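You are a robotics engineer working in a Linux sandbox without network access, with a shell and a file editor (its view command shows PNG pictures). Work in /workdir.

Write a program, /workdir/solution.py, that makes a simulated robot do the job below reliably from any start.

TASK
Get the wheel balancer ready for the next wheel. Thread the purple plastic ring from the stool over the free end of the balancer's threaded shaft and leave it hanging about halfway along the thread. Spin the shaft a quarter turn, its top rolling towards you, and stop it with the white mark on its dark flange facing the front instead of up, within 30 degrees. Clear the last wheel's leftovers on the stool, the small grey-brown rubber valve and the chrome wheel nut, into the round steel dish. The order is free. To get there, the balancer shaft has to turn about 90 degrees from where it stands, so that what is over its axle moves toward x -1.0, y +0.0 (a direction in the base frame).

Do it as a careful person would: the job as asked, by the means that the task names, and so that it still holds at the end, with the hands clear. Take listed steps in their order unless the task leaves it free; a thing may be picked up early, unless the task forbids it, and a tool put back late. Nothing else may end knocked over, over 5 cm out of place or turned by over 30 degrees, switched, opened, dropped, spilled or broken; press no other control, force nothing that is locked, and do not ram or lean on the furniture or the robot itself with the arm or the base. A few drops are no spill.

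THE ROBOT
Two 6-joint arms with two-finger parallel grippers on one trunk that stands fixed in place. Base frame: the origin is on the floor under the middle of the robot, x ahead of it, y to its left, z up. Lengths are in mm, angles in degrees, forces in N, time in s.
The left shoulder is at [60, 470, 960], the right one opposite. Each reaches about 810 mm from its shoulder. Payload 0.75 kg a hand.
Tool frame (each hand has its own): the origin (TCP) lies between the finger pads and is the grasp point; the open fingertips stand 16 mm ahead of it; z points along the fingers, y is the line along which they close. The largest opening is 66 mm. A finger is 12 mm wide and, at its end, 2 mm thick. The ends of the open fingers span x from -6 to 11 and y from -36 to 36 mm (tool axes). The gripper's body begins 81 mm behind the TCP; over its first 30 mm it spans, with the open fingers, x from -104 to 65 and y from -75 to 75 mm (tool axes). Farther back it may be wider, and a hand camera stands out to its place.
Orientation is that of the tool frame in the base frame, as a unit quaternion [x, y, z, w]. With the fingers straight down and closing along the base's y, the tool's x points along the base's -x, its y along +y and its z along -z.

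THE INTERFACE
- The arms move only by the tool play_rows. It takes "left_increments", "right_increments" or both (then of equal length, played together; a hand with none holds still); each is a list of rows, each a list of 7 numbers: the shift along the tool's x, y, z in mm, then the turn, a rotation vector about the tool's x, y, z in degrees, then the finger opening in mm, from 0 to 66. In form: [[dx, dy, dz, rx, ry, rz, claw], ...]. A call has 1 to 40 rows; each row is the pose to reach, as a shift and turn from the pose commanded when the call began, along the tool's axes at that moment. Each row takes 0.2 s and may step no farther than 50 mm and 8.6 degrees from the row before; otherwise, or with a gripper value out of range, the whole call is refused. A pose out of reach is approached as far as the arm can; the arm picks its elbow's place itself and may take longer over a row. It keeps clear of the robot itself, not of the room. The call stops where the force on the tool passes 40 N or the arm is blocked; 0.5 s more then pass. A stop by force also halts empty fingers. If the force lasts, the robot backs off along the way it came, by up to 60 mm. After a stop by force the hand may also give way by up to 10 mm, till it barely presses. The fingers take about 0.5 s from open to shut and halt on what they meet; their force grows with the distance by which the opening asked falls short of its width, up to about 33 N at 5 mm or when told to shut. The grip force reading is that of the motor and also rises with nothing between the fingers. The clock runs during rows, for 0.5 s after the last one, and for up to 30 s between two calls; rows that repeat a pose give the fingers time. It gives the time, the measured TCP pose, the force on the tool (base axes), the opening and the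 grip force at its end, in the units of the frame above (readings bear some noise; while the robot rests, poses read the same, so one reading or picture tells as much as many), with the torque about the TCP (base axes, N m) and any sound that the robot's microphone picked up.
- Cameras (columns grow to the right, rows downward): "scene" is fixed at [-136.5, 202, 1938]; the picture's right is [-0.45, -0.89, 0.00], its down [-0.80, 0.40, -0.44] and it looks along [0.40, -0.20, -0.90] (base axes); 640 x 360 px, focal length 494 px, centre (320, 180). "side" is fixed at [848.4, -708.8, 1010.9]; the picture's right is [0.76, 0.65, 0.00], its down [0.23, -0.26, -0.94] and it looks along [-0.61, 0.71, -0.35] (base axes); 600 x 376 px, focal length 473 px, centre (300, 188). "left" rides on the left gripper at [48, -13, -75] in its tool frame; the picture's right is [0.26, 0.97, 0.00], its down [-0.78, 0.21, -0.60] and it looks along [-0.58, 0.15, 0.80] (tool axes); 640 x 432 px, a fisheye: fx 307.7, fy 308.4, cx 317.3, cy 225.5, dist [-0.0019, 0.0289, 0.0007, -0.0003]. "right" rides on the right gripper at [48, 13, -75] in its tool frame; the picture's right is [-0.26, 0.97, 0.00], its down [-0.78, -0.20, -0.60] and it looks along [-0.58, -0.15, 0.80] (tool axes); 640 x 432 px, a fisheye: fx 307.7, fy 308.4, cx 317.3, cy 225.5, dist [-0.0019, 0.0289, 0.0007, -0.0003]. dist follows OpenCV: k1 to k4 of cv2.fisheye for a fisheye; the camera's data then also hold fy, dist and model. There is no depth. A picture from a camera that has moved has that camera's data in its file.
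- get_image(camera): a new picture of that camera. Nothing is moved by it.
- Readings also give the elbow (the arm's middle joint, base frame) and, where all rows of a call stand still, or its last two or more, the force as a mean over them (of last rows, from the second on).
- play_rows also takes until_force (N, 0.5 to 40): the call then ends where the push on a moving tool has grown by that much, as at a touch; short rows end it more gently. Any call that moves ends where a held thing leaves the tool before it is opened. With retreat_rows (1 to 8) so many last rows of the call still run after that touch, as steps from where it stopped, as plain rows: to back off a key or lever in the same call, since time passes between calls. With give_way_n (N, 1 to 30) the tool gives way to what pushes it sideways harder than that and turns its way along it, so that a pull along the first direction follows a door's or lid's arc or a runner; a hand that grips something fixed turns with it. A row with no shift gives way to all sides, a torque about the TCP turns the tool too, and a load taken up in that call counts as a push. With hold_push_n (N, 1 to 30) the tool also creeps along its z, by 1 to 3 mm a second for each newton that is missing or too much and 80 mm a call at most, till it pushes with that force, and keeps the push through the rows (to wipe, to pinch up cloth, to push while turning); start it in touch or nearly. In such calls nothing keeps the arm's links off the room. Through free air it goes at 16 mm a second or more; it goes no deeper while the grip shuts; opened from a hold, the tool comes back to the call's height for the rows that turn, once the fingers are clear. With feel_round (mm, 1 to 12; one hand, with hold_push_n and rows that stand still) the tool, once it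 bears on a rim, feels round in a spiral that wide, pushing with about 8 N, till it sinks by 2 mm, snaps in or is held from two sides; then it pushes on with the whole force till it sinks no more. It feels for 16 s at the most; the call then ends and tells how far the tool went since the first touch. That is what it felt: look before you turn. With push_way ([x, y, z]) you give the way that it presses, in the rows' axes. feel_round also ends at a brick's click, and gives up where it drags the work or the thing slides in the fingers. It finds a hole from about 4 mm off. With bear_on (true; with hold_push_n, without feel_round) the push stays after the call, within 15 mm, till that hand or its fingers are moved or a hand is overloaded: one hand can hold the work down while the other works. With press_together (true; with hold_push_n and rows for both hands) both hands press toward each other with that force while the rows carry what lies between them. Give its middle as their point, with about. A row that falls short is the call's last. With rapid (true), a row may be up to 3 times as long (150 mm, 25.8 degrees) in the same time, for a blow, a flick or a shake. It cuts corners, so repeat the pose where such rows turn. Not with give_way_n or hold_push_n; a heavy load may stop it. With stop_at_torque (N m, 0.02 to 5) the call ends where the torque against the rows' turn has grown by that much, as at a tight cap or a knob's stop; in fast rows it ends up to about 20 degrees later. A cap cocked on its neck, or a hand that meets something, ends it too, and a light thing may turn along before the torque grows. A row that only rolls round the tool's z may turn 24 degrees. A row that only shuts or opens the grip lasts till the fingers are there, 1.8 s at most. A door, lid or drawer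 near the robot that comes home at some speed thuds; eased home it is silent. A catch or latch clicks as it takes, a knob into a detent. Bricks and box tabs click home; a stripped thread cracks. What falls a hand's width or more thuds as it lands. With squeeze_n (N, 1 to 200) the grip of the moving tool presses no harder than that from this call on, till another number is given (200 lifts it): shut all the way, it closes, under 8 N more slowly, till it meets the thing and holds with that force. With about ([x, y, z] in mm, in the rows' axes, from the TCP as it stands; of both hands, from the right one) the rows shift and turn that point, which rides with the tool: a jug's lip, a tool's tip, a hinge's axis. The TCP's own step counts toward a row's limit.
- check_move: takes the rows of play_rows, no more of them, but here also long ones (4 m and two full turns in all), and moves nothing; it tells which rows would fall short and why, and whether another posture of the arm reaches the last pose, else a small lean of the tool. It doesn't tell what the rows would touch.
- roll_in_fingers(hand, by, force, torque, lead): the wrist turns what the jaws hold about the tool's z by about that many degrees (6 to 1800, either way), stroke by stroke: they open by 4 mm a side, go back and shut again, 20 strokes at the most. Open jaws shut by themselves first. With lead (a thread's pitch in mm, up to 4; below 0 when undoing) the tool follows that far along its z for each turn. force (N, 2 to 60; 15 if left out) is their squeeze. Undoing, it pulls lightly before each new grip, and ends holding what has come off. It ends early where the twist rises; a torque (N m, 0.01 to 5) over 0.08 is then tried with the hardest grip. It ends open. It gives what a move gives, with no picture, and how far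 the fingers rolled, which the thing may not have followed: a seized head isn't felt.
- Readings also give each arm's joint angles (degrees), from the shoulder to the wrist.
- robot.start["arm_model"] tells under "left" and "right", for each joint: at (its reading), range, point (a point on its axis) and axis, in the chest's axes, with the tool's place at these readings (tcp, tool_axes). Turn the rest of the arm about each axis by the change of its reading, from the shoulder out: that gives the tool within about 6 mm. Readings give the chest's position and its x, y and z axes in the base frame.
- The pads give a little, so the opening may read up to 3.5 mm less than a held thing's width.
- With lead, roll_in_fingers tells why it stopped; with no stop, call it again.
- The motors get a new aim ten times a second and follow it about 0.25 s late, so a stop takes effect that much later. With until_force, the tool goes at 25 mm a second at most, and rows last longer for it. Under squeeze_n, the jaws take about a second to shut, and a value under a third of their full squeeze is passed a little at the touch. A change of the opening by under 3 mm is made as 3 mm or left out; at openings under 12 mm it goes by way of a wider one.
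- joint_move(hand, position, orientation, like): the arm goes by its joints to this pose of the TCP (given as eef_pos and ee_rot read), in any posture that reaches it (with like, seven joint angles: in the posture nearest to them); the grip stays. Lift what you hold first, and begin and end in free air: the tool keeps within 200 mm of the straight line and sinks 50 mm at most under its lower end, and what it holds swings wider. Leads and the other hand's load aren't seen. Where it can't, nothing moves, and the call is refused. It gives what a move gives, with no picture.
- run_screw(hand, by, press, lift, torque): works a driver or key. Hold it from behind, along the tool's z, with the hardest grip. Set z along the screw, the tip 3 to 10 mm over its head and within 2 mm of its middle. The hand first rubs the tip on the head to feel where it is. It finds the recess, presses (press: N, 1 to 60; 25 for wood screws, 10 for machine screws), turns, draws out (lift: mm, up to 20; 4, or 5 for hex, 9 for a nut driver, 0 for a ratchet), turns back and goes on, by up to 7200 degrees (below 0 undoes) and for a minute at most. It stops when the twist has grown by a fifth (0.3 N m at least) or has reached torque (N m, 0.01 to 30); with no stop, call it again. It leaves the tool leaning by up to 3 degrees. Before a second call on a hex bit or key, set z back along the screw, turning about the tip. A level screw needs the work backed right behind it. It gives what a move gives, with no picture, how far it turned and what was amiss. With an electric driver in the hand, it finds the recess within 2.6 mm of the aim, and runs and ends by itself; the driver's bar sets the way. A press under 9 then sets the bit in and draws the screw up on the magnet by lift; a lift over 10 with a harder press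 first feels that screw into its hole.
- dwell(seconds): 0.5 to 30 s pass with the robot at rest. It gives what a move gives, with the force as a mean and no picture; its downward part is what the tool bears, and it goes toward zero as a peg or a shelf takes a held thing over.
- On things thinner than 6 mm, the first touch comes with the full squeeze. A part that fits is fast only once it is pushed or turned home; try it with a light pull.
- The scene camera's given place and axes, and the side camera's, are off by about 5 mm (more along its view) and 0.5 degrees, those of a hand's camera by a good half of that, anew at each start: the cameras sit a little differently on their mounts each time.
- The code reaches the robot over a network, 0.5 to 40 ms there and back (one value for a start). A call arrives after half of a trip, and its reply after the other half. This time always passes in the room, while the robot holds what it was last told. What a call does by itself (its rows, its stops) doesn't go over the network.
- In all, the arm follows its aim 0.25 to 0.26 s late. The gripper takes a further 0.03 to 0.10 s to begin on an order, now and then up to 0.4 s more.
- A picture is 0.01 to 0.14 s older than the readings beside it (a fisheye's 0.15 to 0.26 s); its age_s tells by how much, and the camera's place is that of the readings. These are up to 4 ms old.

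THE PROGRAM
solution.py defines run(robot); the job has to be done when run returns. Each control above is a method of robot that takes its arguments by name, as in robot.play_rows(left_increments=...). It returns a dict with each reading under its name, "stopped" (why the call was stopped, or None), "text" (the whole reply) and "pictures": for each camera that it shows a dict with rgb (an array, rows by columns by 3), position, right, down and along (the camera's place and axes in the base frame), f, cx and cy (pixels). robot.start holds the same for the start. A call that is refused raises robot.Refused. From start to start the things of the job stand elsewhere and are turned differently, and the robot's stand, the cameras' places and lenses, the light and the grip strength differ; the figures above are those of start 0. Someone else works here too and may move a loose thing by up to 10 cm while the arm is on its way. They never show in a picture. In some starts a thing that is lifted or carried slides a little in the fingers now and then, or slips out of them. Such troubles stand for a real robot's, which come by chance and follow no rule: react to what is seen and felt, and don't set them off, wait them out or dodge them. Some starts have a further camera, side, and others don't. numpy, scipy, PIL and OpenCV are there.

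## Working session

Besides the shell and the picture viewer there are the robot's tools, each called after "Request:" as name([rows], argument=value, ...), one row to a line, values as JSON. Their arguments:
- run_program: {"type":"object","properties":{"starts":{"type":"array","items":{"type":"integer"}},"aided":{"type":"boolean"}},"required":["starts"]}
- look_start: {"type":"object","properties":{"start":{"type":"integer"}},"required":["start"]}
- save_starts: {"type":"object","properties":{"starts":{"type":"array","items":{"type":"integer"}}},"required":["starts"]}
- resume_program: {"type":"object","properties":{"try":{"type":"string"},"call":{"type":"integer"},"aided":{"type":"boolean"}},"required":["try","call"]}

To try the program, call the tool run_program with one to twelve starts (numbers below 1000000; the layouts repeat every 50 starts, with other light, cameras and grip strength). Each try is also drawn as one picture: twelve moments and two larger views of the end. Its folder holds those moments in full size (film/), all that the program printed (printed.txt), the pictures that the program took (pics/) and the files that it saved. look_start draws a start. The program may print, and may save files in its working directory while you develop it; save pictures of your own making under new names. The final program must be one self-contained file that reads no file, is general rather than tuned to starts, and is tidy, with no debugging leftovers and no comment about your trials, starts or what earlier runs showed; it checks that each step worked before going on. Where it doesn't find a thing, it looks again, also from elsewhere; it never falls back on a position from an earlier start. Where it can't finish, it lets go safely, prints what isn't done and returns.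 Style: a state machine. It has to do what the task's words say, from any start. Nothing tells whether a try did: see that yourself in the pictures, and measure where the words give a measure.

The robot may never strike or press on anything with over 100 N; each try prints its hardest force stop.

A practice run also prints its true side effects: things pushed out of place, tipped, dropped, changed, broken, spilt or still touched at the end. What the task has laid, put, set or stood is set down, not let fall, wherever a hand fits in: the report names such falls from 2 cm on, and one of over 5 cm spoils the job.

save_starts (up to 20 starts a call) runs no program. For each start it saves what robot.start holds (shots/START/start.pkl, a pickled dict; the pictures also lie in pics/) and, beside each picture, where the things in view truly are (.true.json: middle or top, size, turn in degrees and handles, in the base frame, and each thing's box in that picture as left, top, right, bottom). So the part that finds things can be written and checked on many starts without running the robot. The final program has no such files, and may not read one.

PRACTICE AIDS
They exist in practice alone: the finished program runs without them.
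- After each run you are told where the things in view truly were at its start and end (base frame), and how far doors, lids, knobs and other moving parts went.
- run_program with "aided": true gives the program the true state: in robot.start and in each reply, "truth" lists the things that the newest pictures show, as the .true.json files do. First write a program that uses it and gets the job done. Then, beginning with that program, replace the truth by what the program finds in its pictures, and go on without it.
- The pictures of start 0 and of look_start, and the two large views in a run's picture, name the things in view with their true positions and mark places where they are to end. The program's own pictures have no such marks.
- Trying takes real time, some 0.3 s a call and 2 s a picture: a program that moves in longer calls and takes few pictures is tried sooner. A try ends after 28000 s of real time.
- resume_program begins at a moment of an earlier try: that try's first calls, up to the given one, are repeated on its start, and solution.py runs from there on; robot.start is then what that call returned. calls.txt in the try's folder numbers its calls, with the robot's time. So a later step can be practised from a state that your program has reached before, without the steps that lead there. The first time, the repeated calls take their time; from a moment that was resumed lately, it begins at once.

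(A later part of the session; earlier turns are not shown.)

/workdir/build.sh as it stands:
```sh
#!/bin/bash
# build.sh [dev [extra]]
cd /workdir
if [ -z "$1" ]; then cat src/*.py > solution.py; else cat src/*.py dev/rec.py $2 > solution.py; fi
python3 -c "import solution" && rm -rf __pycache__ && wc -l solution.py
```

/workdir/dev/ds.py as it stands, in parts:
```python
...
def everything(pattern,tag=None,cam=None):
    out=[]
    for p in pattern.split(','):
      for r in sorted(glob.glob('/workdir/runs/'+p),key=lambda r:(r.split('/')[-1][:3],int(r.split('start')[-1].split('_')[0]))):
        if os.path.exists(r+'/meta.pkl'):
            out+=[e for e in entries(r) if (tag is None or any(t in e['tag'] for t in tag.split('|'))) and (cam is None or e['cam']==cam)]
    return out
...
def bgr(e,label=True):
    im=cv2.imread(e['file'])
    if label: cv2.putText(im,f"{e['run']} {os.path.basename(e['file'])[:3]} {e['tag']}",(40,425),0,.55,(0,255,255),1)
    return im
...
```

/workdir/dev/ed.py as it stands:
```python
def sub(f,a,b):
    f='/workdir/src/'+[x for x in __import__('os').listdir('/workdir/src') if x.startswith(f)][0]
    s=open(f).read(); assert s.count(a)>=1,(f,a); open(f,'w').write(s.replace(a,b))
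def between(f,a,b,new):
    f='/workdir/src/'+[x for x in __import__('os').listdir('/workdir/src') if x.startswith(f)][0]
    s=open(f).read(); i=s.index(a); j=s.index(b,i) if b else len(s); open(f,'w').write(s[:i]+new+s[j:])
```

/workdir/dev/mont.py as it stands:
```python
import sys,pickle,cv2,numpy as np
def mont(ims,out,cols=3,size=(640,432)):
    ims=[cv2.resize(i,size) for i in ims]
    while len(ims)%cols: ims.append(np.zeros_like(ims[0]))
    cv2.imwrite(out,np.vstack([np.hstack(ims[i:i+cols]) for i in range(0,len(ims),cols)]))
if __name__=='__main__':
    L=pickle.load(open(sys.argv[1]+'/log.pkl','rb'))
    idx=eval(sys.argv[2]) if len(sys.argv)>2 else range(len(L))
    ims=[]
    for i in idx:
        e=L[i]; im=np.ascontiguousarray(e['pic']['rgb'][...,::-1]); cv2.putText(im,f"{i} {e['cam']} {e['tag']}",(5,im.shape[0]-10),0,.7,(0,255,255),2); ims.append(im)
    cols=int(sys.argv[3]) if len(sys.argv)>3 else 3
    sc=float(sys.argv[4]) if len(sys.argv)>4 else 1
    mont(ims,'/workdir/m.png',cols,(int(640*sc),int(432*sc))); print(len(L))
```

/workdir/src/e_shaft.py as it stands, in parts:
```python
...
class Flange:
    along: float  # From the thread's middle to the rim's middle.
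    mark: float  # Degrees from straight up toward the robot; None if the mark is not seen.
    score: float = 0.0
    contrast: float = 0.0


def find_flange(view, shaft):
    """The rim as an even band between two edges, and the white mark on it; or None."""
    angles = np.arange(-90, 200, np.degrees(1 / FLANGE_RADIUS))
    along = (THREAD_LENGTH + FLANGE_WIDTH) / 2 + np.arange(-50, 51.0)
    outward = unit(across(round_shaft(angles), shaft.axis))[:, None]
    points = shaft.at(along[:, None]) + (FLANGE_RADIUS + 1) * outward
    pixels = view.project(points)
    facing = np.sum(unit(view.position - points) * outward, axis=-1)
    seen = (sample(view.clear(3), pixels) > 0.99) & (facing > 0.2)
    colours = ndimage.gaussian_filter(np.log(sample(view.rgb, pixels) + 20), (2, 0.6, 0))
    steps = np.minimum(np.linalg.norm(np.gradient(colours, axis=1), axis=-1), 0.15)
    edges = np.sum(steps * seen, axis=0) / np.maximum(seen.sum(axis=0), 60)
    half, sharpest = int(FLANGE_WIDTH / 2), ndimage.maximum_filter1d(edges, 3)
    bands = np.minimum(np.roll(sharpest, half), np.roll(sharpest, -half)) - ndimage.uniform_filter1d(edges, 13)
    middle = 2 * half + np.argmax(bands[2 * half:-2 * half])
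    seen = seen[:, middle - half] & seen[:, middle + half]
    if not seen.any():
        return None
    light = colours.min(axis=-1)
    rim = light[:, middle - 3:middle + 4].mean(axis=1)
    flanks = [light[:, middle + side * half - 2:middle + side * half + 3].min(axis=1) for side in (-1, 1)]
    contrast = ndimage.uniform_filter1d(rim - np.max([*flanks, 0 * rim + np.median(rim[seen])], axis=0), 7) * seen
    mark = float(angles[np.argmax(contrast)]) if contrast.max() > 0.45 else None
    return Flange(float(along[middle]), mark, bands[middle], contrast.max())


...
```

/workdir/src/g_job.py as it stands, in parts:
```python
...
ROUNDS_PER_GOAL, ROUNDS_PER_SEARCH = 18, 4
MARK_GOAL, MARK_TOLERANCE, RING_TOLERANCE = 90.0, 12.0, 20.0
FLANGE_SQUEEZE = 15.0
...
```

```bash
cd /workdir; awk '/pick wheel nut/{f=1} f' runs/019_start85/log.txt | cut -c1-210 | head -120
```

```text
117 LOOK right pick wheel nut 80.0 {}
      find_standing_nut Sighting(centre=([ 389.5, -316.7,  635. ]), score=1.2278876304626465, axis=None)  0.1s
      find_dish None  0.1s
      plan_grasp [ 391.4 -316.1  655. ] y [-14.8  55.1   0. ] z [  0.   0. -57.] 0.1s
118   r at [ 390.5 -316.1  735.5] err [-0.9  0.   0.5] F [-12.  -7.   4.] w 44.0 j [ 25.  31. 117.  -0.  33.  10.]
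119 LOOK right pick wheel nut 80.0 {}
      find_standing_nut Sighting(centre=([ 391.2, -317. ,  635. ]), score=1.2088336944580078, axis=None)  0.1s
      find_dish None  0.1s
      plan_grasp [ 393.1 -316.5  655. ] y [-14.8  55.1   0. ] z [  0.   0. -57.] 0.1s
120   r at [ 395.3 -316.9  694.4] err [ 2.2 -0.4 -0.6] F [-10.  -4.   8.] w 44.0 j [ 24.  38. 115.   0.  28.   9.]
121 LOOK right pick wheel nut 40.0 {}
      find_standing_nut Sighting(centre=([ 431.4, -283. ,  635. ]), score=0.4407954216003418, axis=None)  0.1s
      find_lying_nut Sighting(centre=([ 345.9, -270.9,  635. ]), score=-0.054300013929605484, axis=([-1. ,  0.2,  0. ]))  0.2s
122   l at [299.1 250.7 854.6] err [ 1.5 -1.8  5.3] F [ 8. -8. -7.] w 66.0 j [ 58.   1. 141. -56.  31. 104.]
123   l at [298.6 251.  854.8] err [-0.5  0.3  0.2] F [ 5. -8. -9.] w 66.0 j [ 58.   1. 141. -55.  31. 103.]
125   r at [ 401.3 -314.4  722.3] err [4.3 2.2 2.8] F [ 10.   4. -10.] w 44.0 j [ 24.  33. 115.   0.  30.   9.]
126   r at [ 401.7 -313.4  806. ] err [0.4 1.  1. ] F [-2. -2. -9.] w 44.0 j [ 25.  21. 115.  -0.  43.  10.]
128   r grip 66.0 -> 66.0 0.3 F [ 3. -2.  4.]
131 LOOK right survey_stool wheel nut  {}
      find_stool [ 379.5 -265.9  635. ]  0.0s
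      find_dish [ 442.7 -220.7  635. ]  0.1s
      find_ring Ring(centre=([386.7,  70.7, 711. ]), normal=([-0. , -0.1,  1. ]), quality=(0.6256304723354708)) tool [-116.8  301.7  329.3] n [ 13.5  18.9 -52. ] 0.4s
      find_valve Sighting(centre=([ 523.4, -332.9,  635. ]), score=0.08532025665044785, axis=([-0.3, -1. ,  0. ]))  0.8s
      find_standing_nut Sighting(centre=([ 418.8, -293.9,  635. ]), score=0.8932023048400879, axis=None)  0.1s
      plan_grasp [ 418.7 -294.2  656.7] y [-55.1  14.8   0. ] z [  3.6  13.3 -55.3] 0.1s
132   r grip 44.0 -> 44.0 0.1 F [5. 1. 5.]
134   r at [ 412.7 -313.8  733.4] err [-1.  -0.9 -0.9] F [-9. -5.  6.] w 44.0 j [ 18.  31. 119.  28.  25. -82.]
135 LOOK right pick wheel nut 80.0 {}
      find_standing_nut Sighting(centre=([ 428.8, -281.2,  635. ]), score=1.4420804977416992, axis=None)  0.1s
      find_dish [ 450.2 -209.2  635. ]  0.1s
      plan_grasp [ 428.7 -281.5  656.7] y [-55.1  14.8   0. ] z [  3.6  13.3 -55.3] 0.1s
136   r at [ 425.9 -291.6  697. ] err [-0.3 -0.7  1.5] F [-9. -5.  9.] w 44.0 j [ 21.  39. 113.  30.  23. -81.]
137 LOOK right pick wheel nut 40.0 {}
      find_standing_nut Sighting(centre=([ 431.1, -279.5,  635. ]), score=1.5859832763671875, axis=None)  0.1s
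      plan_grasp [ 431.1 -279.8  656.7] y [-55.1  14.8   0. ] z [  3.6  13.3 -55.3] 0.1s
138   r at [ 431.2 -282.7  654.5] err [ 0.1 -2.9 -2.2] F [-8. -4.  9.] w 44.0 j [ 21.  47. 108.  35.  20. -86.]
139   r at [ 435.6 -280.5  658.1] err [ 4.5 -0.7  1.4] F [ 3.  0. -8.] w 44.0 j [ 22.  47. 108.  34.  20. -85.]
140   r at [ 435.3 -278.8  658.5] err [4.2 1.  1.8] F [10.  3. -9.] w 44.0 j [ 22.  47. 108.  35.  20. -86.]
141   r at [ 432.2 -278.   657.2] err [1.1 1.8 0.5] F [ 12.   4. -11.] w 44.0 j [ 22.  47. 108.  35.  19. -86.]
142   r grip 0 -> 20.8 21.3 F [ 8.  1. -3.]
143 STOP 217.8 stopped in row 10 (right hand): the held thing left the tool; the commanded pose is now the measured one
144   r grip 20.0 -> 20.0 0.1 F [-4. -1.  0.]
145   r at [ 432.6 -280.8  757.2] err [4.2 3.2 8.8] F [11.  5. -9.] w 20.0 j [ 22.  30. 113.  23.  28. -73.]
146   r at [ 438.2 -280.2  817. ] err [ 5.6  0.6 12. ] F [ -3.   0. -10.] w 20.0 j [ 22.  21. 113.  18.  35. -67.]
148   r grip 66.0 -> 66.0 0.1 F [-1.  0. -8.]
151 LOOK right survey_stool wheel nut  {}
      find_stool [ 408.6 -273.4  635. ]  0.0s
      find_dish [ 469.4 -224.6  635. ]  0.1s
      find_ring Ring(centre=([397.4,  54.9, 736.9]), normal=([-0.1, -0. ,  1. ]), quality=(0.5558506764278607)) tool [-97.  273.5 153.3] n [  8.1  -4.3 -56.3] 0.4s
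      find_valve Sighting(centre=([ 507.1, -152.5,  635. ]), score=0.10858472436666489, axis=([ 0.2, -1. ,  0. ]))  0.8s
      find_standing_nut Sighting(centre=([ 517.1, -366.9,  635. ]), score=0.2159743309020996, axis=None)  0.1s
      find_lying_nut Sighting(centre=([ 504.9, -343.9,  635. ]), score=0.15216052532196045, axis=([0.2, 1. , 0. ]))  0.4s
      plan_grasp [ 505.3 -342.   655. ] y [-55.8  11.9   0. ] z [  0.   0. -57.] 0.0s
152   r grip 44.0 -> 44.0 0.0 F [-6. -8.  0.]
154   r at [ 504.9 -341.4  735.1] err [-0.4  0.6  0.1] F [-14.  -4.   5.] w 44.0 j [ 16.  42.  91.  -0.  46. -62.]
155 LOOK right pick wheel nut 80.0 {}
      find_standing_nut Sighting(centre=([ 496.3, -345. ,  635. ]), score=0.18797779083251953, axis=None)  0.1s
      find_lying_nut Sighting(centre=([ 488.5, -324. ,  635. ]), score=0.15187880396842957, axis=([0.4, 0.9, 0. ]))  0.2s
      find_dish None  0.1s
      plan_grasp [ 489.3 -322.2  655. ] y [-52.1  23.2   0. ] z [  0.   0. -57.] 0.0s
156   r at [ 487.9 -319.4  733.4] err [-1.4  2.8 -1.6] F [ 15.   5. -10.] w 44.0 j [ 19.  41.  94.   0.  45. -47.]
157 LOOK right pick wheel nut 80.0 {}
      find_standing_nut Sighting(centre=([ 496.4, -255. ,  635. ]), score=0.15752696990966797, axis=None)  0.1s
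      find_lying_nut Sighting(centre=([ 490.1, -324.4,  635. ]), score=0.1525077521800995, axis=([0.4, 0.9, 0. ]))  0.2s
      find_dish None  0.1s
      plan_grasp [ 490.9 -322.6  655. ] y [-52.1  23.2   0. ] z [  0.   0. -57.] 0.0s
158   r at [ 490.7 -322.   693.1] err [-0.2  0.6 -1.9] F [-12.  -3.   7.] w 44.0 j [ 19.  47.  92.   0.  41. -47.]
159 LOOK right pick wheel nut 40.0 {}
      find_standing_nut Sighting(centre=([ 478., -342.,  635.]), score=0.19371652603149414, axis=None)  0.1s
      find_lying_nut Sighting(centre=([ 491.4, -322.2,  635. ]), score=0.14484967291355133, axis=([0.5, 0.9, 0. ]))  0.2s
      plan_grasp [ 492.2 -320.4  655. ] y [-52.1  23.2   0. ] z [  0.   0. -57.] 0.0s
160   r at [ 492.6 -319.9  655.6] err [0.4 0.5 0.6] F [-12.  -5.   8.] w 44.0 j [ 19.  53.  89.   0.  38. -47.]
161   r grip 0 -> 20.8 21.0 F [-6. -4.  6.]
162 STOP 247.6 stopped in row 8 (right hand): the held thing left the tool; the commanded pose is now the measured one
163   r grip 20.0 -> 20.0 0.1 F [-2. -0.  1.]
164   r at [ 496.8 -316.9  750.9] err [4.5 1.8 8.5] F [15.  5. -8.] w 20.0 j [ 19.  39.  93.   0.  45. -47.]
165   r at [ 501.3 -315.6  814.4] err [4.5 1.3 9.4] F [-2. -0. -9.] w 20.0 j [ 19.  32.  93.  -0.  52. -47.]
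167   r grip 66.0 -> 66.0 0.0 F [-3. -2. -2.]
170 LOOK right survey_stool wheel nut  {}
      find_stool [ 392.9 -269.5  635. ]  0.0s
      find_dish [ 454.9 -220.7  635. ]  0.1s
      find_ring Ring(centre=([401.2,  86.8, 702.4]), normal=([-0.1, -0.1,  1. ]), quality=(0.5227117282166667)) tool [-81.9 324.7 183.6] n [ 18.7   2.8 -53.8] 0.4s
      find_valve Sighting(centre=([ 553.4, -323.3,  635. ]), score=0.07811093330383301, axis=([0.6, 0.8, 0. ]))  0.8s
      find_standing_nut Sighting(centre=([ 270.5, -170.3,  635. ]), score=0.2281794548034668, axis=None)  0.1s
      find_lying_nut Sighting(centre=([ 465.6, -327.8,  635. ]), score=0.16959050297737122, axis=([0.9, 0.4, 0. ]))  0.4s
      plan_grasp [ 465.4 -328.   656.7] y [-33.5  46.1   0. ] z [ 11.2   8.1 -55.3] 0.0s
171   r grip 44.0 -> 44.0 0.0 F [-8. -5.  1.]
173   r at [ 448.2 -339.2  734.5] err [-1.5  0.2  0.2] F [-11.  -3.   7.] w 44.0 j [ 16.  32. 117.  15.  19. -33.]
174 LOOK right pick wheel nut 80.0 {}
      find_standing_nut Sighting(centre=([ 437.1, -324.7,  635. ]), score=0.28044557571411133, axis=None)  0.1s
      find_lying_nut Sighting(centre=([ 461.2, -311.1,  635. ]), score=0.1587725281715393, axis=([0.9, 0.4, 0. ]))  0.2s
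      find_dish [ 449.3 -210.   635. ]  0.1s
      plan_grasp [ 461.  -311.3  656.7] y [-33.5  46.1   0. ] z [ 11.2   8.1 -55.3] 0.0s
175   r at [ 454.4 -316.   694.9] err [ 1.3  1.  -0.6] F [-9. -4.  8.] w 44.0 j [ 19.  39. 113.  16.  15. -32.]
176 LOOK right pick wheel nut 40.0 {}
      find_standing_nut Sighting(centre=([ 436.8, -321.8,  635. ]), score=0.2973175048828125, axis=None)  0.1s
      find_lying_nut Sighting(centre=([ 463.5, -310. ,  635. ]), score=0.15450085699558258, axis=([0.9, 0.4, 0. ]))  0.2s
      plan_grasp [ 463.3 -310.2  656.7] y [-33.5  46.1   0. ] z [ 11.2   8.1 -55.3] 0.0s
177   r at [ 463.  -308.9  657.9] err [-0.3  1.3  1.2] F [-9. -3.  9.] w 44.0 j [ 20.  47. 108.  19.  13. -34.]
178   r grip 0 -> 20.8 21.1 F [-11.  -2.   8.]
179   r at [ 460.1 -308.3  718.8] err [-3.1 -1.3 -3.9] F [ 10.   4. -12.] w 20.8 j [ 20.  36. 111.  12.  19. -27.]
      plan_set_down [ 450.7 -183.8  674.7] y [-56.   -6.2  -8.7] z [  6.2  18.8 -53.5] 0.2s
180   r at [ 449.9 -185.2  725.1] err [-0.8 -1.4  0.4] F [-9. -6.  6.] w 20.8 j [ 31.  41. 100.  30.  26. -93.]
181 LOOK right set_down wheel nut  {}
      find_dish [ 460.  -207.7  635. ]  0.1s
      plan_set_down [ 459.1 -182.6  674.7] y [-56.   -6.2  -8.7] z [  6.2  18.8 -53.5] 0.0s
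182   r at [ 458.1 -182.7  723.6] err [-1.  -0.1 -1.5] F [-13.  -6.   4.] w 20.8 j [ 30.  42.  98.  30.  27. -93.]
183   r at [ 460.  -183.9  674.1] err [ 0.9 -1.3 -0.6] F [-10.  -6.  10.] w 20.8 j [ 30.  50.  96.  35.  23. -98.]
184   r grip 32.8 -> 32.8 0.1 F [-6. -2.  1.]
185   r at [ 457.1 -185.6  745.5] err [-2.5 -1.6 -3.4] F [ 13.   8. -10.] w 32.8 j [ 30.  39.  99.  27.  30. -89.]
186   r at [ 454.1 -193.7  768.9] err [-0.4 -0.1 -0.1] F [11.  6. -8.] w 32.8 j [ 30.  35. 101.  26.  32. -89.]
187   r at [ 452.7 -194.   805.7] err [-1.4 -0.3  0.7] F [-0.  1. -9.] w 32.8 j [ 30.  30. 101.  23.  36. -86.]
188   r grip 66.0 -> 65.8 0.0 F [-2. -3.  1.]
191 LOOK right survey_stool wheel nut  {}
      find_stool [ 393.3 -268.8  635. ]  0.0s
      find_dish [ 456.5 -217.6  635. ]  0.1s
      find_ring Ring(centre=([404.2,  97.4, 692. ]), normal=([-0.1, -0. ,  1. ]), quality=(0.451990981977624)) tool [-90.7 334.  179.7] n [ 21.5   3.2 -52.7] 0.3s
      find_valve Sighting(centre=([ 513.8, -163.5,  635. ]), score=0.0781620517373085, axis=([-0.8,  0.6,  0. ]))  0.8s
      find_standing_nut Sighting(centre=([ 270.8, -169.6,  635. ]), score=0.29786014556884766, axis=None)  0.1s
      find_lying_nut Sighting(centre=([ 327.5, -425.3,  635. ]), score=0.022681355476379395, axis=([-0.9,  0.5,  0. ]))  0.3s
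```

```bash
cd /workdir; cat > /tmp/p.py <<'E'
import sys; sys.path.insert(0,'dev')
from ed import *
sub('g','MARK_GOAL, MARK_TOLERANCE, RING_TOLERANCE = 90.0, 12.0, 20.0','MARK_GOAL, MARK_TOLERANCE, RING_TOLERANCE = 90.0, 14.0, 28.0')
sub('e','''    score: float = 0.0
    contrast: float = 0.0
''','')
sub('e','''    if not seen.any():
        return None''','''    if bands[middle] < 0.04 or not seen.any():
        return None''')
sub('e','''    mark = float(angles[np.argmax(contrast)]) if contrast.max() > 0.45 else None
    return Flange(float(along[middle]), mark, bands[middle], contrast.max())''','''    return Flange(float(along[middle]), float(angles[np.argmax(contrast)]) if contrast.max() > 0.5 else None)''')
E
python3 /tmp/p.py; ./build.sh dev
```

```text
1678 solution.py
```

Request:
run_program(starts=[81,84,87,92,93,94,95,96,97,98,99,100])

```text
start 81: the program ran to its end; ended at 235 s after 150 calls; force stops 0; side effects: none; picture: runs/020_start81/film.png
truly, at the start (base frame, mm): purple hub ring middle [344.0, -136.0, 640.0], turned 6.0 degrees; balancer shaft thread top [470.0, 190.0, 718.0], turned 0.0 degrees; balancer shaft middle [470.0, 334.0, 700.0], turned to 0.0 degrees (shut 0.0, open 360.0); perished snap-in valve middle [357.0, -277.0, 644.0], turned -17.0 degrees; top dish top [495.0, -129.0, 649.0], turned -5.0 degrees; chrome wheel nut middle [437.0, -280.0, 650.0], turned 18.0 degrees; steel parts dish middle [495.0, -129.0, 660.0], turned -5.0 degrees; balancer hood middle [766.0, 301.0, 844.0], turned to 72.0 degrees (shut 0.0, open 72.0); workshop stool middle [450.0, -200.0, 318.0], turned -90.0 degrees
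truly, at the end (base frame, mm): purple hub ring middle [473.0, 187.0, 686.0], turned 2.0 degrees; balancer shaft thread top [470.0, 190.0, 718.0], turned 0.0 degrees; balancer shaft middle [470.0, 334.0, 700.0], turned to 87.7 degrees (shut 0.0, open 360.0); perished snap-in valve middle [498.0, -147.0, 658.0], turned -16.0 degrees; top dish top [495.0, -129.0, 649.0], turned -5.0 degrees; chrome wheel nut middle [481.0, -116.0, 664.0], turned -39.0 degrees; steel parts dish middle [495.0, -129.0, 660.0], turned -5.0 degrees
truly, parts that move: balancer shaft turns from 0 (shut) to 360 (open) degrees: 0 at the start, 0 to 87.7 on the way, 87.7 at the end; balancer hood turns from 0 (shut) to 72 (open) degrees: 72 at the start, 72 to 72 on the way, 72 at the end; distance gauge arm slides from 0 (shut) to 190 (open) mm: -0 at the start, -0 to -0 on the way, -0 at the end

start 84: the program ran to its end; ended at 211 s after 133 calls; force stops 0; side effects: none; picture: runs/020_start84/film.png
truly, at the start (base frame, mm): purple hub ring middle [335.0, -297.0, 640.0], turned 83.0 degrees; balancer shaft thread top [420.0, 190.0, 718.0], turned 0.0 degrees; balancer shaft middle [420.0, 334.0, 700.0], turned to 0.0 degrees (shut 0.0, open 360.0); perished snap-in valve middle [307.0, -229.0, 644.0], turned 95.0 degrees; top dish top [458.0, -152.0, 649.0], turned 1.0 degrees; chrome wheel nut middle [436.0, -267.0, 650.0], turned 44.0 degrees; steel parts dish middle [458.0, -152.0, 660.0], turned 1.0 degrees; balancer hood middle [716.0, 301.0, 844.0], turned to 72.0 degrees (shut 0.0, open 72.0); workshop stool middle [400.0, -200.0, 318.0], turned -90.0 degrees
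truly, at the end (base frame, mm): purple hub ring middle [423.0, 182.0, 687.0], turned 179.0 degrees; balancer shaft thread top [420.0, 190.0, 718.0], turned 0.0 degrees; balancer shaft middle [420.0, 334.0, 700.0], turned to 95.4 degrees (shut 0.0, open 360.0); perished snap-in valve middle [477.0, -151.0, 658.0], turned 94.0 degrees; top dish top [458.0, -152.0, 649.0], turned 1.0 degrees; chrome wheel nut middle [441.0, -159.0, 664.0], turned 27.0 degrees; steel parts dish middle [458.0, -152.0, 660.0], turned 1.0 degrees; balancer hood middle [716.0, 301.0, 844.0], turned to 72.0 degrees (shut 0.0, open 72.0)
truly, parts that move: balancer shaft turns from 0 (shut) to 360 (open) degrees: 0 at the start, 0 to 95.4 on the way, 95.4 at the end; balancer hood turns from 0 (shut) to 72 (open) degrees: 72 at the start, 72 to 72 on the way, 72 at the end; distance gauge arm slides from 0 (shut) to 190 (open) mm: -0 at the start, -0 to -0 on the way, -0 at the end

start 87: the program ran to its end; ended at 235 s after 155 calls; force stops 0; side effects: none; picture: runs/020_start87/film.png
truly, at the start (base frame, mm): purple hub ring middle [338.0, -240.0, 640.0], turned -175.0 degrees; balancer shaft thread top [420.0, 90.0, 718.0], turned 0.0 degrees; balancer shaft middle [420.0, 234.0, 700.0], turned to 0.0 degrees (shut 0.0, open 360.0); perished snap-in valve middle [463.0, -367.0, 644.0], turned -7.0 degrees; top dish top [474.0, -261.0, 649.0], turned 170.0 degrees; chrome wheel nut middle [398.0, -393.0, 650.0], turned -31.0 degrees; steel parts dish middle [474.0, -261.0, 660.0], turned 170.0 degrees; workshop stool middle [400.0, -300.0, 318.0], turned -90.0 degrees
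truly, at the end (base frame, mm): purple hub ring middle [422.0, 84.0, 686.0], turned 171.0 degrees; balancer shaft thread top [420.0, 90.0, 718.0], turned 0.0 degrees; balancer shaft middle [420.0, 234.0, 700.0], turned to 89.6 degrees (shut 0.0, open 360.0); perished snap-in valve middle [471.0, -242.0, 658.0], turned -7.0 degrees; top dish top [474.0, -261.0, 649.0], turned 170.0 degrees; chrome wheel nut middle [447.0, -276.0, 664.0], turned -26.0 degrees; steel parts dish middle [474.0, -261.0, 660.0], turned 170.0 degrees; balancer hood middle [716.0, 201.0, 844.0], turned to 72.0 degrees (shut 0.0, open 72.0); workshop stool middle [400.0, -300.0, 318.0], turned -90.0 degrees
truly, parts that move: balancer shaft turns from 0 (shut) to 360 (open) degrees: 0 at the start, 0 to 89.6 on the way, 89.6 at the end; balancer hood turns from 0 (shut) to 72 (open) degrees: 72 at the start, 72 to 72 on the way, 72 at the end; distance gauge arm slides from 0 (shut) to 190 (open) mm: -0 at the start, -0 to -0 on the way, -0 at the end
Setback in PICK: the ring is no longer where it was seen

start 92: the program ran to its end; ended at 215 s after 139 calls; force stops 0; side effects: none; picture: runs/020_start92/film.png
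truly, at the start (base frame, mm): purple hub ring middle [358.0, -154.0, 640.0], turned 113.0 degrees; balancer shaft thread top [470.0, 190.0, 718.0], turned 0.0 degrees; balancer shaft middle [470.0, 334.0, 700.0], turned to 0.0 degrees (shut 0.0, open 360.0); perished snap-in valve middle [371.0, -312.0, 644.0], turned -9.0 degrees; top dish top [515.0, -163.0, 649.0], turned 169.0 degrees; chrome wheel nut middle [455.0, -320.0, 650.0], turned -179.0 degrees; steel parts dish middle [515.0, -163.0, 660.0], turned 169.0 degrees; workshop stool middle [450.0, -200.0, 318.0], turned -90.0 degrees; balancer hood middle [766.0, 301.0, 844.0], turned to 72.0 degrees (shut 0.0, open 72.0)
truly, at the end (base frame, mm): purple hub ring middle [474.0, 194.0, 686.0], turned -177.0 degrees; balancer shaft thread top [470.0, 190.0, 718.0], turned 0.0 degrees; balancer shaft middle [470.0, 334.0, 700.0], turned to 91.5 degrees (shut 0.0, open 360.0); perished snap-in valve middle [502.0, -179.0, 658.0], turned -29.0 degrees; top dish top [515.0, -163.0, 649.0], turned 169.0 degrees; chrome wheel nut middle [533.0, -163.0, 664.0], turned 159.0 degrees; steel parts dish middle [515.0, -163.0, 660.0], turned 169.0 degrees
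truly, parts that move: balancer shaft turns from 0 (shut) to 360 (open) degrees: 0 at the start, 0 to 91.5 on the way, 91.5 at the end; balancer hood turns from 0 (shut) to 72 (open) degrees: 72 at the start, 72 to 72 on the way, 72 at the end; distance gauge arm slides from 0 (shut) to 190 (open) mm: -0 at the start, -0 to -0 on the way, -0 at the end

start 93: the program ran to its end; ended at 240 s after 148 calls; force stops 0; side effects: none; picture: runs/020_start93/film.png
truly, at the start (base frame, mm): purple hub ring middle [331.0, -181.0, 640.0], turned 42.0 degrees; balancer shaft thread top [420.0, 190.0, 718.0], turned 0.0 degrees; balancer shaft middle [420.0, 334.0, 700.0], turned to 0.0 degrees (shut 0.0, open 360.0); perished snap-in valve middle [321.0, -271.0, 644.0], turned -70.0 degrees; top dish top [450.0, -130.0, 649.0], turned -89.0 degrees; chrome wheel nut middle [465.0, -320.0, 650.0], turned 157.0 degrees; steel parts dish middle [450.0, -130.0, 660.0], turned -89.0 degrees; balancer hood middle [716.0, 301.0, 844.0], turned to 72.0 degrees (shut 0.0, open 72.0)
truly, at the end (base frame, mm): purple hub ring middle [422.0, 189.0, 686.0], turned -5.0 degrees; balancer shaft thread top [420.0, 190.0, 718.0], turned 0.0 degrees; balancer shaft middle [420.0, 334.0, 700.0], turned to 92.9 degrees (shut 0.0, open 360.0); perished snap-in valve middle [467.0, -133.0, 658.0], turned -90.0 degrees; top dish top [450.0, -130.0, 649.0], turned -89.0 degrees; chrome wheel nut middle [428.0, -133.0, 664.0], turned 139.0 degrees; steel parts dish middle [450.0, -130.0, 660.0], turned -89.0 degrees; balancer hood middle [716.0, 301.0, 844.0], turned to 72.0 degrees (shut 0.0, open 72.0)
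truly, parts that move: balancer shaft turns from 0 (shut) to 360 (open) degrees: 0 at the start, 0 to 92.9 on the way, 92.9 at the end; balancer hood turns from 0 (shut) to 72 (open) degrees: 72 at the start, 72 to 72 on the way, 72 at the end; distance gauge arm slides from 0 (shut) to 190 (open) mm: -0 at the start, -0 to -0 on the way, -0 at the end
Setback in PICK: the ring is no longer where it was seen

start 94: the program ran to its end; ended at 224 s after 138 calls; force stops 0; side effects: none; picture: runs/020_start94/film.png
truly, at the start (base frame, mm): purple hub ring middle [337.0, -186.0, 640.0], turned 18.0 degrees; balancer shaft thread top [470.0, 190.0, 718.0], turned 0.0 degrees; balancer shaft middle [470.0, 334.0, 700.0], turned to 0.0 degrees (shut 0.0, open 360.0); perished snap-in valve middle [414.0, -245.0, 644.0], turned 172.0 degrees; top dish top [543.0, -200.0, 649.0], turned 162.0 degrees; chrome wheel nut middle [329.0, -272.0, 650.0], turned 108.0 degrees; steel parts dish middle [543.0, -200.0, 660.0], turned 162.0 degrees; balancer hood middle [766.0, 301.0, 844.0], turned to 72.0 degrees (shut 0.0, open 72.0)
truly, at the end (base frame, mm): purple hub ring middle [474.0, 189.0, 686.0], turned 0.0 degrees; balancer shaft thread top [470.0, 190.0, 718.0], turned 0.0 degrees; balancer shaft middle [470.0, 334.0, 700.0], turned to 91.7 degrees (shut 0.0, open 360.0); perished snap-in valve middle [530.0, -217.0, 658.0], turned 144.0 degrees; top dish top [543.0, -200.0, 649.0], turned 162.0 degrees; chrome wheel nut middle [564.0, -190.0, 664.0], turned 107.0 degrees; steel parts dish middle [543.0, -200.0, 660.0], turned 162.0 degrees
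truly, parts that move: balancer shaft turns from 0 (shut) to 360 (open) degrees: 0 at the start, 0 to 91.7 on the way, 91.7 at the end; balancer hood turns from 0 (shut) to 72 (open) degrees: 72 at the start, 72 to 72 on the way, 72 at the end; distance gauge arm slides from 0 (shut) to 190 (open) mm: -0 at the start, -0 to -0 on the way, -0 at the end

start 95: the program ran to its end; ended at 213 s after 131 calls; force stops 0; side effects: none; picture: runs/020_start95/film.png
truly, at the start (base frame, mm): purple hub ring middle [338.0, -195.0, 640.0], turned 172.0 degrees; balancer shaft thread top [420.0, 140.0, 718.0], turned 0.0 degrees; balancer shaft middle [420.0, 284.0, 700.0], turned to 0.0 degrees (shut 0.0, open 360.0); perished snap-in valve middle [374.0, -315.0, 644.0], turned 92.0 degrees; top dish top [482.0, -292.0, 649.0], turned -179.0 degrees; chrome wheel nut middle [291.0, -302.0, 650.0], turned 61.0 degrees; steel parts dish middle [482.0, -292.0, 660.0], turned -179.0 degrees; workshop stool middle [400.0, -250.0, 318.0], turned -90.0 degrees
truly, at the end (base frame, mm): purple hub ring middle [419.0, 138.0, 687.0], turned -179.0 degrees; balancer shaft thread top [420.0, 140.0, 718.0], turned 0.0 degrees; balancer shaft middle [420.0, 284.0, 700.0], turned to 93.1 degrees (shut 0.0, open 360.0); perished snap-in valve middle [497.0, -292.0, 658.0], turned 90.0 degrees; top dish top [482.0, -292.0, 649.0], turned -179.0 degrees; chrome wheel nut middle [457.0, -293.0, 664.0], turned 53.0 degrees; steel parts dish middle [482.0, -292.0, 660.0], turned -179.0 degrees; balancer hood middle [716.0, 251.0, 844.0], turned to 72.0 degrees (shut 0.0, open 72.0); workshop stool middle [400.0, -250.0, 318.0], turned -90.0 degrees
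truly, parts that move: balancer shaft turns from 0 (shut) to 360 (open) degrees: 0 at the start, 0 to 93.1 on the way, 93.1 at the end; balancer hood turns from 0 (shut) to 72 (open) degrees: 72 at the start, 72 to 72 on the way, 72 at the end; distance gauge arm slides from 0 (shut) to 190 (open) mm: -0 at the start, -0 to -0 on the way, -0 at the end

start 96: the program ran to its end; ended at 242 s after 157 calls; force stops 0; side effects: none; picture: runs/020_start96/film.png
truly, at the start (base frame, mm): purple hub ring middle [298.0, -188.0, 640.0], turned 74.0 degrees; balancer shaft thread top [420.0, 140.0, 718.0], turned 0.0 degrees; balancer shaft middle [420.0, 284.0, 700.0], turned to 0.0 degrees (shut 0.0, open 360.0); perished snap-in valve middle [424.0, -367.0, 644.0], turned 8.0 degrees; top dish top [457.0, -213.0, 649.0], turned -79.0 degrees; chrome wheel nut middle [359.0, -367.0, 650.0], turned -13.0 degrees; steel parts dish middle [457.0, -213.0, 660.0], turned -79.0 degrees; workshop stool middle [400.0, -250.0, 318.0], turned -90.0 degrees
truly, at the end (base frame, mm): purple hub ring middle [424.0, 133.0, 686.0], turned 179.0 degrees; balancer shaft thread top [420.0, 140.0, 718.0], turned 0.0 degrees; balancer shaft middle [420.0, 284.0, 700.0], turned to 91.1 degrees (shut 0.0, open 360.0); perished snap-in valve middle [461.0, -195.0, 658.0], turned -8.0 degrees; top dish top [457.0, -213.0, 649.0], turned -79.0 degrees; chrome wheel nut middle [437.0, -224.0, 664.0], turned 9.0 degrees; steel parts dish middle [457.0, -213.0, 660.0], turned -79.0 degrees; balancer hood middle [716.0, 251.0, 844.0], turned to 72.0 degrees (shut 0.0, open 72.0); workshop stool middle [400.0, -250.0, 318.0], turned -90.0 degrees
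truly, parts that move: balancer shaft turns from 0 (shut) to 360 (open) degrees: 0 at the start, 0 to 91.1 on the way, 91.1 at the end; balancer hood turns from 0 (shut) to 72 (open) degrees: 72 at the start, 72 to 72 on the way, 72 at the end; distance gauge arm slides from 0 (shut) to 190 (open) mm: -0 at the start, -0 to -0 on the way, -0 at the end
Setback in PICK: the valve is no longer where it was seen

start 97: the program ran to its end; ended at 246 s after 161 calls; force stops 0; side effects: none; picture: runs/020_start97/film.png
truly, at the start (base frame, mm): purple hub ring middle [304.0, -197.0, 640.0], turned 105.0 degrees; balancer shaft thread top [420.0, 140.0, 718.0], turned 0.0 degrees; balancer shaft middle [420.0, 284.0, 700.0], turned to 0.0 degrees (shut 0.0, open 360.0); perished snap-in valve middle [320.0, -342.0, 644.0], turned -41.0 degrees; top dish top [487.0, -260.0, 649.0], turned 1.0 degrees; chrome wheel nut middle [399.0, -366.0, 650.0], turned 66.0 degrees; steel parts dish middle [487.0, -260.0, 660.0], turned 1.0 degrees; balancer hood middle [716.0, 251.0, 844.0], turned to 72.0 degrees (shut 0.0, open 72.0); workshop stool middle [400.0, -250.0, 318.0], turned -90.0 degrees
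truly, at the end (base frame, mm): purple hub ring middle [417.0, 139.0, 686.0], turned -4.0 degrees; balancer shaft thread top [420.0, 140.0, 718.0], turned 0.0 degrees; balancer shaft middle [420.0, 284.0, 700.0], turned to 92.4 degrees (shut 0.0, open 360.0); perished snap-in valve middle [495.0, -246.0, 658.0], turned -41.0 degrees; top dish top [487.0, -260.0, 649.0], turned 1.0 degrees; chrome wheel nut middle [471.0, -273.0, 664.0], turned 89.0 degrees; steel parts dish middle [487.0, -260.0, 660.0], turned 1.0 degrees; balancer hood middle [716.0, 251.0, 844.0], turned to 72.0 degrees (shut 0.0, open 72.0); workshop stool middle [400.0, -250.0, 318.0], turned -90.0 degrees
truly, parts that move: balancer shaft turns from 0 (shut) to 360 (open) degrees: 0 at the start, 0 to 92.4 on the way, 92.4 at the end; balancer hood turns from 0 (shut) to 72 (open) degrees: 72 at the start, 72 to 72 on the way, 72 at the end; distance gauge arm slides from 0 (shut) to 190 (open) mm: -0 at the start, -0 to -0 on the way, -0 at the end
Setback in PICK: the ring is no longer where it was seen

start 98: the program ran to its end; ended at 223 s after 144 calls; force stops 0; side effects: none; picture: runs/020_start98/film.png
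truly, at the start (base frame, mm): purple hub ring middle [328.0, -209.0, 640.0], turned -7.0 degrees; balancer shaft thread top [420.0, 140.0, 718.0], turned 0.0 degrees; balancer shaft middle [420.0, 284.0, 700.0], turned to 0.0 degrees (shut 0.0, open 360.0); perished snap-in valve middle [436.0, -358.0, 644.0], turned -145.0 degrees; top dish top [463.0, -185.0, 649.0], turned 179.0 degrees; chrome wheel nut middle [297.0, -307.0, 650.0], turned 65.0 degrees; steel parts dish middle [463.0, -185.0, 660.0], turned 179.0 degrees; balancer hood middle [716.0, 251.0, 844.0], turned to 72.0 degrees (shut 0.0, open 72.0); workshop stool middle [400.0, -250.0, 318.0], turned -90.0 degrees
truly, at the end (base frame, mm): purple hub ring middle [423.0, 142.0, 686.0], turned 6.0 degrees; balancer shaft thread top [420.0, 140.0, 718.0], turned 0.0 degrees; balancer shaft middle [420.0, 284.0, 700.0], turned to 93.0 degrees (shut 0.0, open 360.0); perished snap-in valve middle [467.0, -203.0, 658.0], turned -144.0 degrees; top dish top [463.0, -185.0, 649.0], turned 179.0 degrees; chrome wheel nut middle [446.0, -167.0, 664.0], turned -4.0 degrees; steel parts dish middle [463.0, -185.0, 660.0], turned 179.0 degrees; balancer hood middle [716.0, 251.0, 844.0], turned to 72.0 degrees (shut 0.0, open 72.0); workshop stool middle [400.0, -250.0, 318.0], turned -90.0 degrees; distance gauge arm middle [458.0, 592.0, 802.0], slid to -0.0 (shut 0.0, open 190.0)
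truly, parts that move: balancer shaft turns from 0 (shut) to 360 (open) degrees: 0 at the start, 0 to 93 on the way, 93 at the end; balancer hood turns from 0 (shut) to 72 (open) degrees: 72 at the start, 72 to 72 on the way, 72 at the end; distance gauge arm slides from 0 (shut) to 190 (open) mm: -0 at the start, -0 to -0 on the way, -0 at the end

start 99: the program ran to its end; ended at 213 s after 133 calls; force stops 0; side effects: none; picture: runs/020_start99/film.png
truly, at the start (base frame, mm): purple hub ring middle [354.0, -138.0, 640.0], turned 109.0 degrees; balancer shaft thread top [470.0, 190.0, 718.0], turned 0.0 degrees; balancer shaft middle [470.0, 334.0, 700.0], turned to 0.0 degrees (shut 0.0, open 360.0); perished snap-in valve middle [490.0, -273.0, 644.0], turned 86.0 degrees; top dish top [524.0, -168.0, 649.0], turned 66.0 degrees; chrome wheel nut middle [362.0, -272.0, 650.0], turned -136.0 degrees; steel parts dish middle [524.0, -168.0, 660.0], turned 66.0 degrees; balancer hood middle [766.0, 301.0, 844.0], turned to 72.0 degrees (shut 0.0, open 72.0)
truly, at the end (base frame, mm): purple hub ring middle [471.0, 185.0, 686.0], turned -179.0 degrees; balancer shaft thread top [470.0, 190.0, 718.0], turned 0.0 degrees; balancer shaft middle [470.0, 334.0, 700.0], turned to 87.7 degrees (shut 0.0, open 360.0); perished snap-in valve middle [540.0, -167.0, 658.0], turned 87.0 degrees; top dish top [524.0, -168.0, 649.0], turned 66.0 degrees; chrome wheel nut middle [506.0, -178.0, 664.0], turned -150.0 degrees; steel parts dish middle [524.0, -168.0, 660.0], turned 66.0 degrees
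truly, parts that move: balancer shaft turns from 0 (shut) to 360 (open) degrees: 0 at the start, 0 to 87.7 on the way, 87.7 at the end; balancer hood turns from 0 (shut) to 72 (open) degrees: 72 at the start, 72 to 72 on the way, 72 at the end; distance gauge arm slides from 0 (shut) to 190 (open) mm: -0 at the start, -0 to -0 on the way, -0 at the end

start 100: the program ran to its end; ended at 219 s after 140 calls; force stops 0; side effects: none; picture: runs/020_start100/film.png
truly, at the start (base frame, mm): purple hub ring middle [322.0, -241.0, 640.0], turned 135.0 degrees; balancer shaft thread top [420.0, 90.0, 718.0], turned 0.0 degrees; balancer shaft middle [420.0, 234.0, 700.0], turned to 0.0 degrees (shut 0.0, open 360.0); perished snap-in valve middle [495.0, -376.0, 644.0], turned -169.0 degrees; top dish top [472.0, -252.0, 649.0], turned -7.0 degrees; chrome wheel nut middle [447.0, -377.0, 650.0], turned -44.0 degrees; steel parts dish middle [472.0, -252.0, 660.0], turned -7.0 degrees; balancer hood middle [716.0, 201.0, 844.0], turned to 72.0 degrees (shut 0.0, open 72.0); workshop stool middle [400.0, -300.0, 318.0], turned -90.0 degrees
truly, at the end (base frame, mm): purple hub ring middle [420.0, 82.0, 687.0], turned 178.0 degrees; balancer shaft thread top [420.0, 90.0, 718.0], turned 0.0 degrees; balancer shaft middle [420.0, 234.0, 700.0], turned to 91.8 degrees (shut 0.0, open 360.0); perished snap-in valve middle [472.0, -233.0, 658.0], turned -173.0 degrees; top dish top [472.0, -252.0, 649.0], turned -7.0 degrees; chrome wheel nut middle [447.0, -267.0, 664.0], turned -25.0 degrees; steel parts dish middle [472.0, -252.0, 660.0], turned -7.0 degrees; balancer hood middle [716.0, 201.0, 844.0], turned to 72.0 degrees (shut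 0.0, open 72.0); workshop stool middle [400.0, -300.0, 318.0], turned -90.0 degrees
truly, parts that move: balancer shaft turns from 0 (shut) to 360 (open) degrees: 0 at the start, 0 to 91.8 on the way, 91.8 at the end; balancer hood turns from 0 (shut) to 72 (open) degrees: 72 at the start, 72 to 72 on the way, 72 at the end; distance gauge arm slides from 0 (shut) to 190 (open) mm: -0 at the start, -0 to -0 on the way, -0 at the end
```

```bash
cd /workdir; for s in 87 93 97; do echo == $s; awk '/survey_stool ring/{f=1} /offer_ring/{f=0} f' runs/020_start$s/log.txt | grep "find_ring\|LOOK" | cut -c1-150; done; echo == 96;  awk '/survey_stool valve/{f=1} /set_down/{f=0} f' runs/020_start96/log.txt | grep "find_valve\|LOOK" | cut -c1-150; python3 - <<'E'
import sys; sys.path.insert(0,'dev')
from ds import *
E=[]
for s,t in ((87,'ring'),(93,'ring'),(97,'ring'),(96,'valve')):
    E+=everything(f'020_start{s}',f'survey_stool {t}|pick {t}')[1:5]
mont([bgr(e) for e in E],'/workdir/m.png',4,(480,324))
E
```

```text
== 87
30 LOOK right survey_stool ring  {}
33 LOOK right survey_stool ring  {}
      find_ring Ring(centre=([ 339.7, -229.6,  641.4]), normal=([0., 0., 1.]), quality=(1.0)) tool [-66.8  36.  337.2] n [  8.1   5.9 -56.1] 0.4s
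37 LOOK right pick ring 80.0 {}
      find_ring Ring(centre=([ 338.7, -235.6,  640.7]), normal=([-0., -0.,  1.]), quality=(0.9961538461538462)) tool [ 4.2 26.3 90.2] n [  1.3  -0.5 -
39 LOOK right pick ring 20.5 {}
      find_ring Ring(centre=([ 297.3, -316.7,  665.1]), normal=([-0.,  0.,  1.]), quality=(0.9898477157360406)) tool [88.5  1.9  9.5] n [  0.5   0.9 -
49 LOOK right survey_stool ring  {}
      find_ring Ring(centre=([ 309. , -323.6,  640.6]), normal=([-0., -0.,  1.]), quality=(1.0)) tool [  0.5 -47.9 282.4] n [ 11.3  21.5 -51.5] 0.4s
53 LOOK right pick ring 80.0 {}
      find_ring Ring(centre=([ 305. , -326.4,  641.3]), normal=([ 0., -0.,  1.]), quality=(1.0)) tool [ 5.9 31.5 93.5] n [  0.2  -0.1 -57. ] 0.2s
55 LOOK right pick ring 20.5 {}
      find_ring Ring(centre=([ 304.4, -328.5,  640.8]), normal=([0., 0., 1.]), quality=(0.9846153846153847)) tool [ 2.  31.9 34.9] n [ -0.3   0.  -57.
== 93
30 LOOK right survey_stool ring  {}
33 LOOK right survey_stool ring  {}
36 LOOK right survey_stool ring  {}
      find_ring Ring(centre=([ 322.8, -194.2,  637.8]), normal=([0., 0., 1.]), quality=(1.0)) tool [-64.1 -12.3 339.3] n [  5.1   5.9 -56.5] 0.4s
40 LOOK right pick ring 80.0 {}
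      find_ring Ring(centre=([ 330.4, -187.9,  638.7]), normal=([0., 0., 1.]), quality=(0.9961538461538462)) tool [-14.2  29.6  91. ] n [ -0.8  -0.7 -
42 LOOK right pick ring 20.5 {}
      find_ring Ring(centre=([ 388.1, -247.2,  639. ]), normal=([0., 0., 1.]), quality=(1.0)) tool [ -0.  -52.3  33.2] n [ -2.4   0.1 -56.9] 0.5s
52 LOOK right survey_stool ring  {}
      find_ring Ring(centre=([ 376.6, -241.9,  639.4]), normal=([ 0.1, -0. ,  1. ]), quality=(1.0)) tool [-74.8 -56.7 259.3] n [  8.4  21.5 -52.1] 0.4
56 LOOK right pick ring 80.0 {}
      find_ring Ring(centre=([ 385.1, -247.6,  638.8]), normal=([0., 0., 1.]), quality=(1.0)) tool [-4.3 21.1 94.2] n [ -1.9  -1.1 -57. ] 0.3s
58 LOOK right pick ring 20.5 {}
      find_ring Ring(centre=([ 386.7, -246.2,  639.2]), normal=([0., 0., 1.]), quality=(0.9961538461538462)) tool [-1.2 32.7 33.2] n [ -2.3  -0.5 -56.
== 97
30 LOOK right survey_stool ring  {}
33 LOOK right survey_stool ring  {}
36 LOOK right survey_stool ring  {}
      find_ring Ring(centre=([ 320. , -204.2,  633. ]), normal=([-0., -0.,  1.]), quality=(1.0)) tool [-45.3  38.1 353. ] n [  9.2   5.4 -56. ] 0.4s
40 LOOK right pick ring 80.0 {}
      find_ring Ring(centre=([ 303.9, -193.8,  638.8]), normal=([-0., -0.,  1.]), quality=(1.0)) tool [ 1.  50.7 93.1] n [  1.3   0.5 -57. ] 0.4s
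42 LOOK right pick ring 20.5 {}
      find_ring Ring(centre=([ 314. , -273.3,  638.4]), normal=([-0., -0.,  1.]), quality=(0.9961538461538462)) tool [ 52.2 -31.1  33.9] n [  2.4   0.
52 LOOK right survey_stool ring  {}
      find_ring Ring(centre=([ 317.4, -292.1,  628.1]), normal=([-0.,  0.,  1.]), quality=(1.0)) tool [-10.4 -69.3 280.3] n [ 11.6  23.3 -50.7] 0.4s
56 LOOK right pick ring 80.0 {}
      find_ring Ring(centre=([ 313.2, -277. ,  638.5]), normal=([-0.,  0.,  1.]), quality=(1.0)) tool [-12.   42.2  93.7] n [  0.2   0.7 -57. ] 0.4s
58 LOOK right pick ring 20.5 {}
      find_ring Ring(centre=([ 311.2, -275.3,  639.2]), normal=([-0.,  0.,  1.]), quality=(0.9846153846153847)) tool [ 2.9 34.6 34.8] n [  0.5   0.9 -
== 96
90 LOOK right survey_stool valve  {}
      find_valve Sighting(centre=([ 451.1, -372.8,  635. ]), score=0.4810979664325714, axis=([-0.2,  1. ,  0. ]))  0.8s
94 LOOK right pick valve 80.0 {}
      find_valve Sighting(centre=([ 426.6, -369.6,  635. ]), score=0.6396277546882629, axis=([-0.3,  1. ,  0. ]))  0.8s
96 LOOK right pick valve 80.0 {}
      find_valve Sighting(centre=([ 426.1, -367.2,  635. ]), score=0.6545857787132263, axis=([-0.3,  1. ,  0. ]))  0.8s
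98 LOOK right pick valve 29.0 {}
      find_valve Sighting(centre=([ 494.1, -386.2,  635. ]), score=0.05539065599441528, axis=([-0.7, -0.7,  0. ]))  0.8s
108 LOOK right survey_stool valve  {}
      find_valve Sighting(centre=([ 470. , -330.9,  635. ]), score=0.5038286447525024, axis=([-0.2,  1. ,  0. ]))  0.8s
112 LOOK right pick valve 80.0 {}
      find_valve Sighting(centre=([ 466.9, -325.3,  635. ]), score=0.6482326984405518, axis=([-0.3,  1. ,  0. ]))  0.8s
114 LOOK right pick valve 29.0 {}
      find_valve Sighting(centre=([ 463.7, -322.8,  635. ]), score=0.6763283610343933, axis=([-0.4,  0.9,  0. ]))  0.8s
116 LOOK right pick valve 29.0 {}
      find_valve Sighting(centre=([ 464.9, -322. ,  635. ]), score=0.7006025910377502, axis=([-0.3,  1. ,  0. ]))  0.8s
133 LOOK right survey_stool valve  {}
      find_valve Sighting(centre=([ 558.5, -295.7,  635. ]), score=0.09195153415203094, axis=([-0.2, -1. ,  0. ]))  0.8s
137 LOOK right pick wheel nut 80.0 {}
139 LOOK right pick wheel nut 40.0 {}
```

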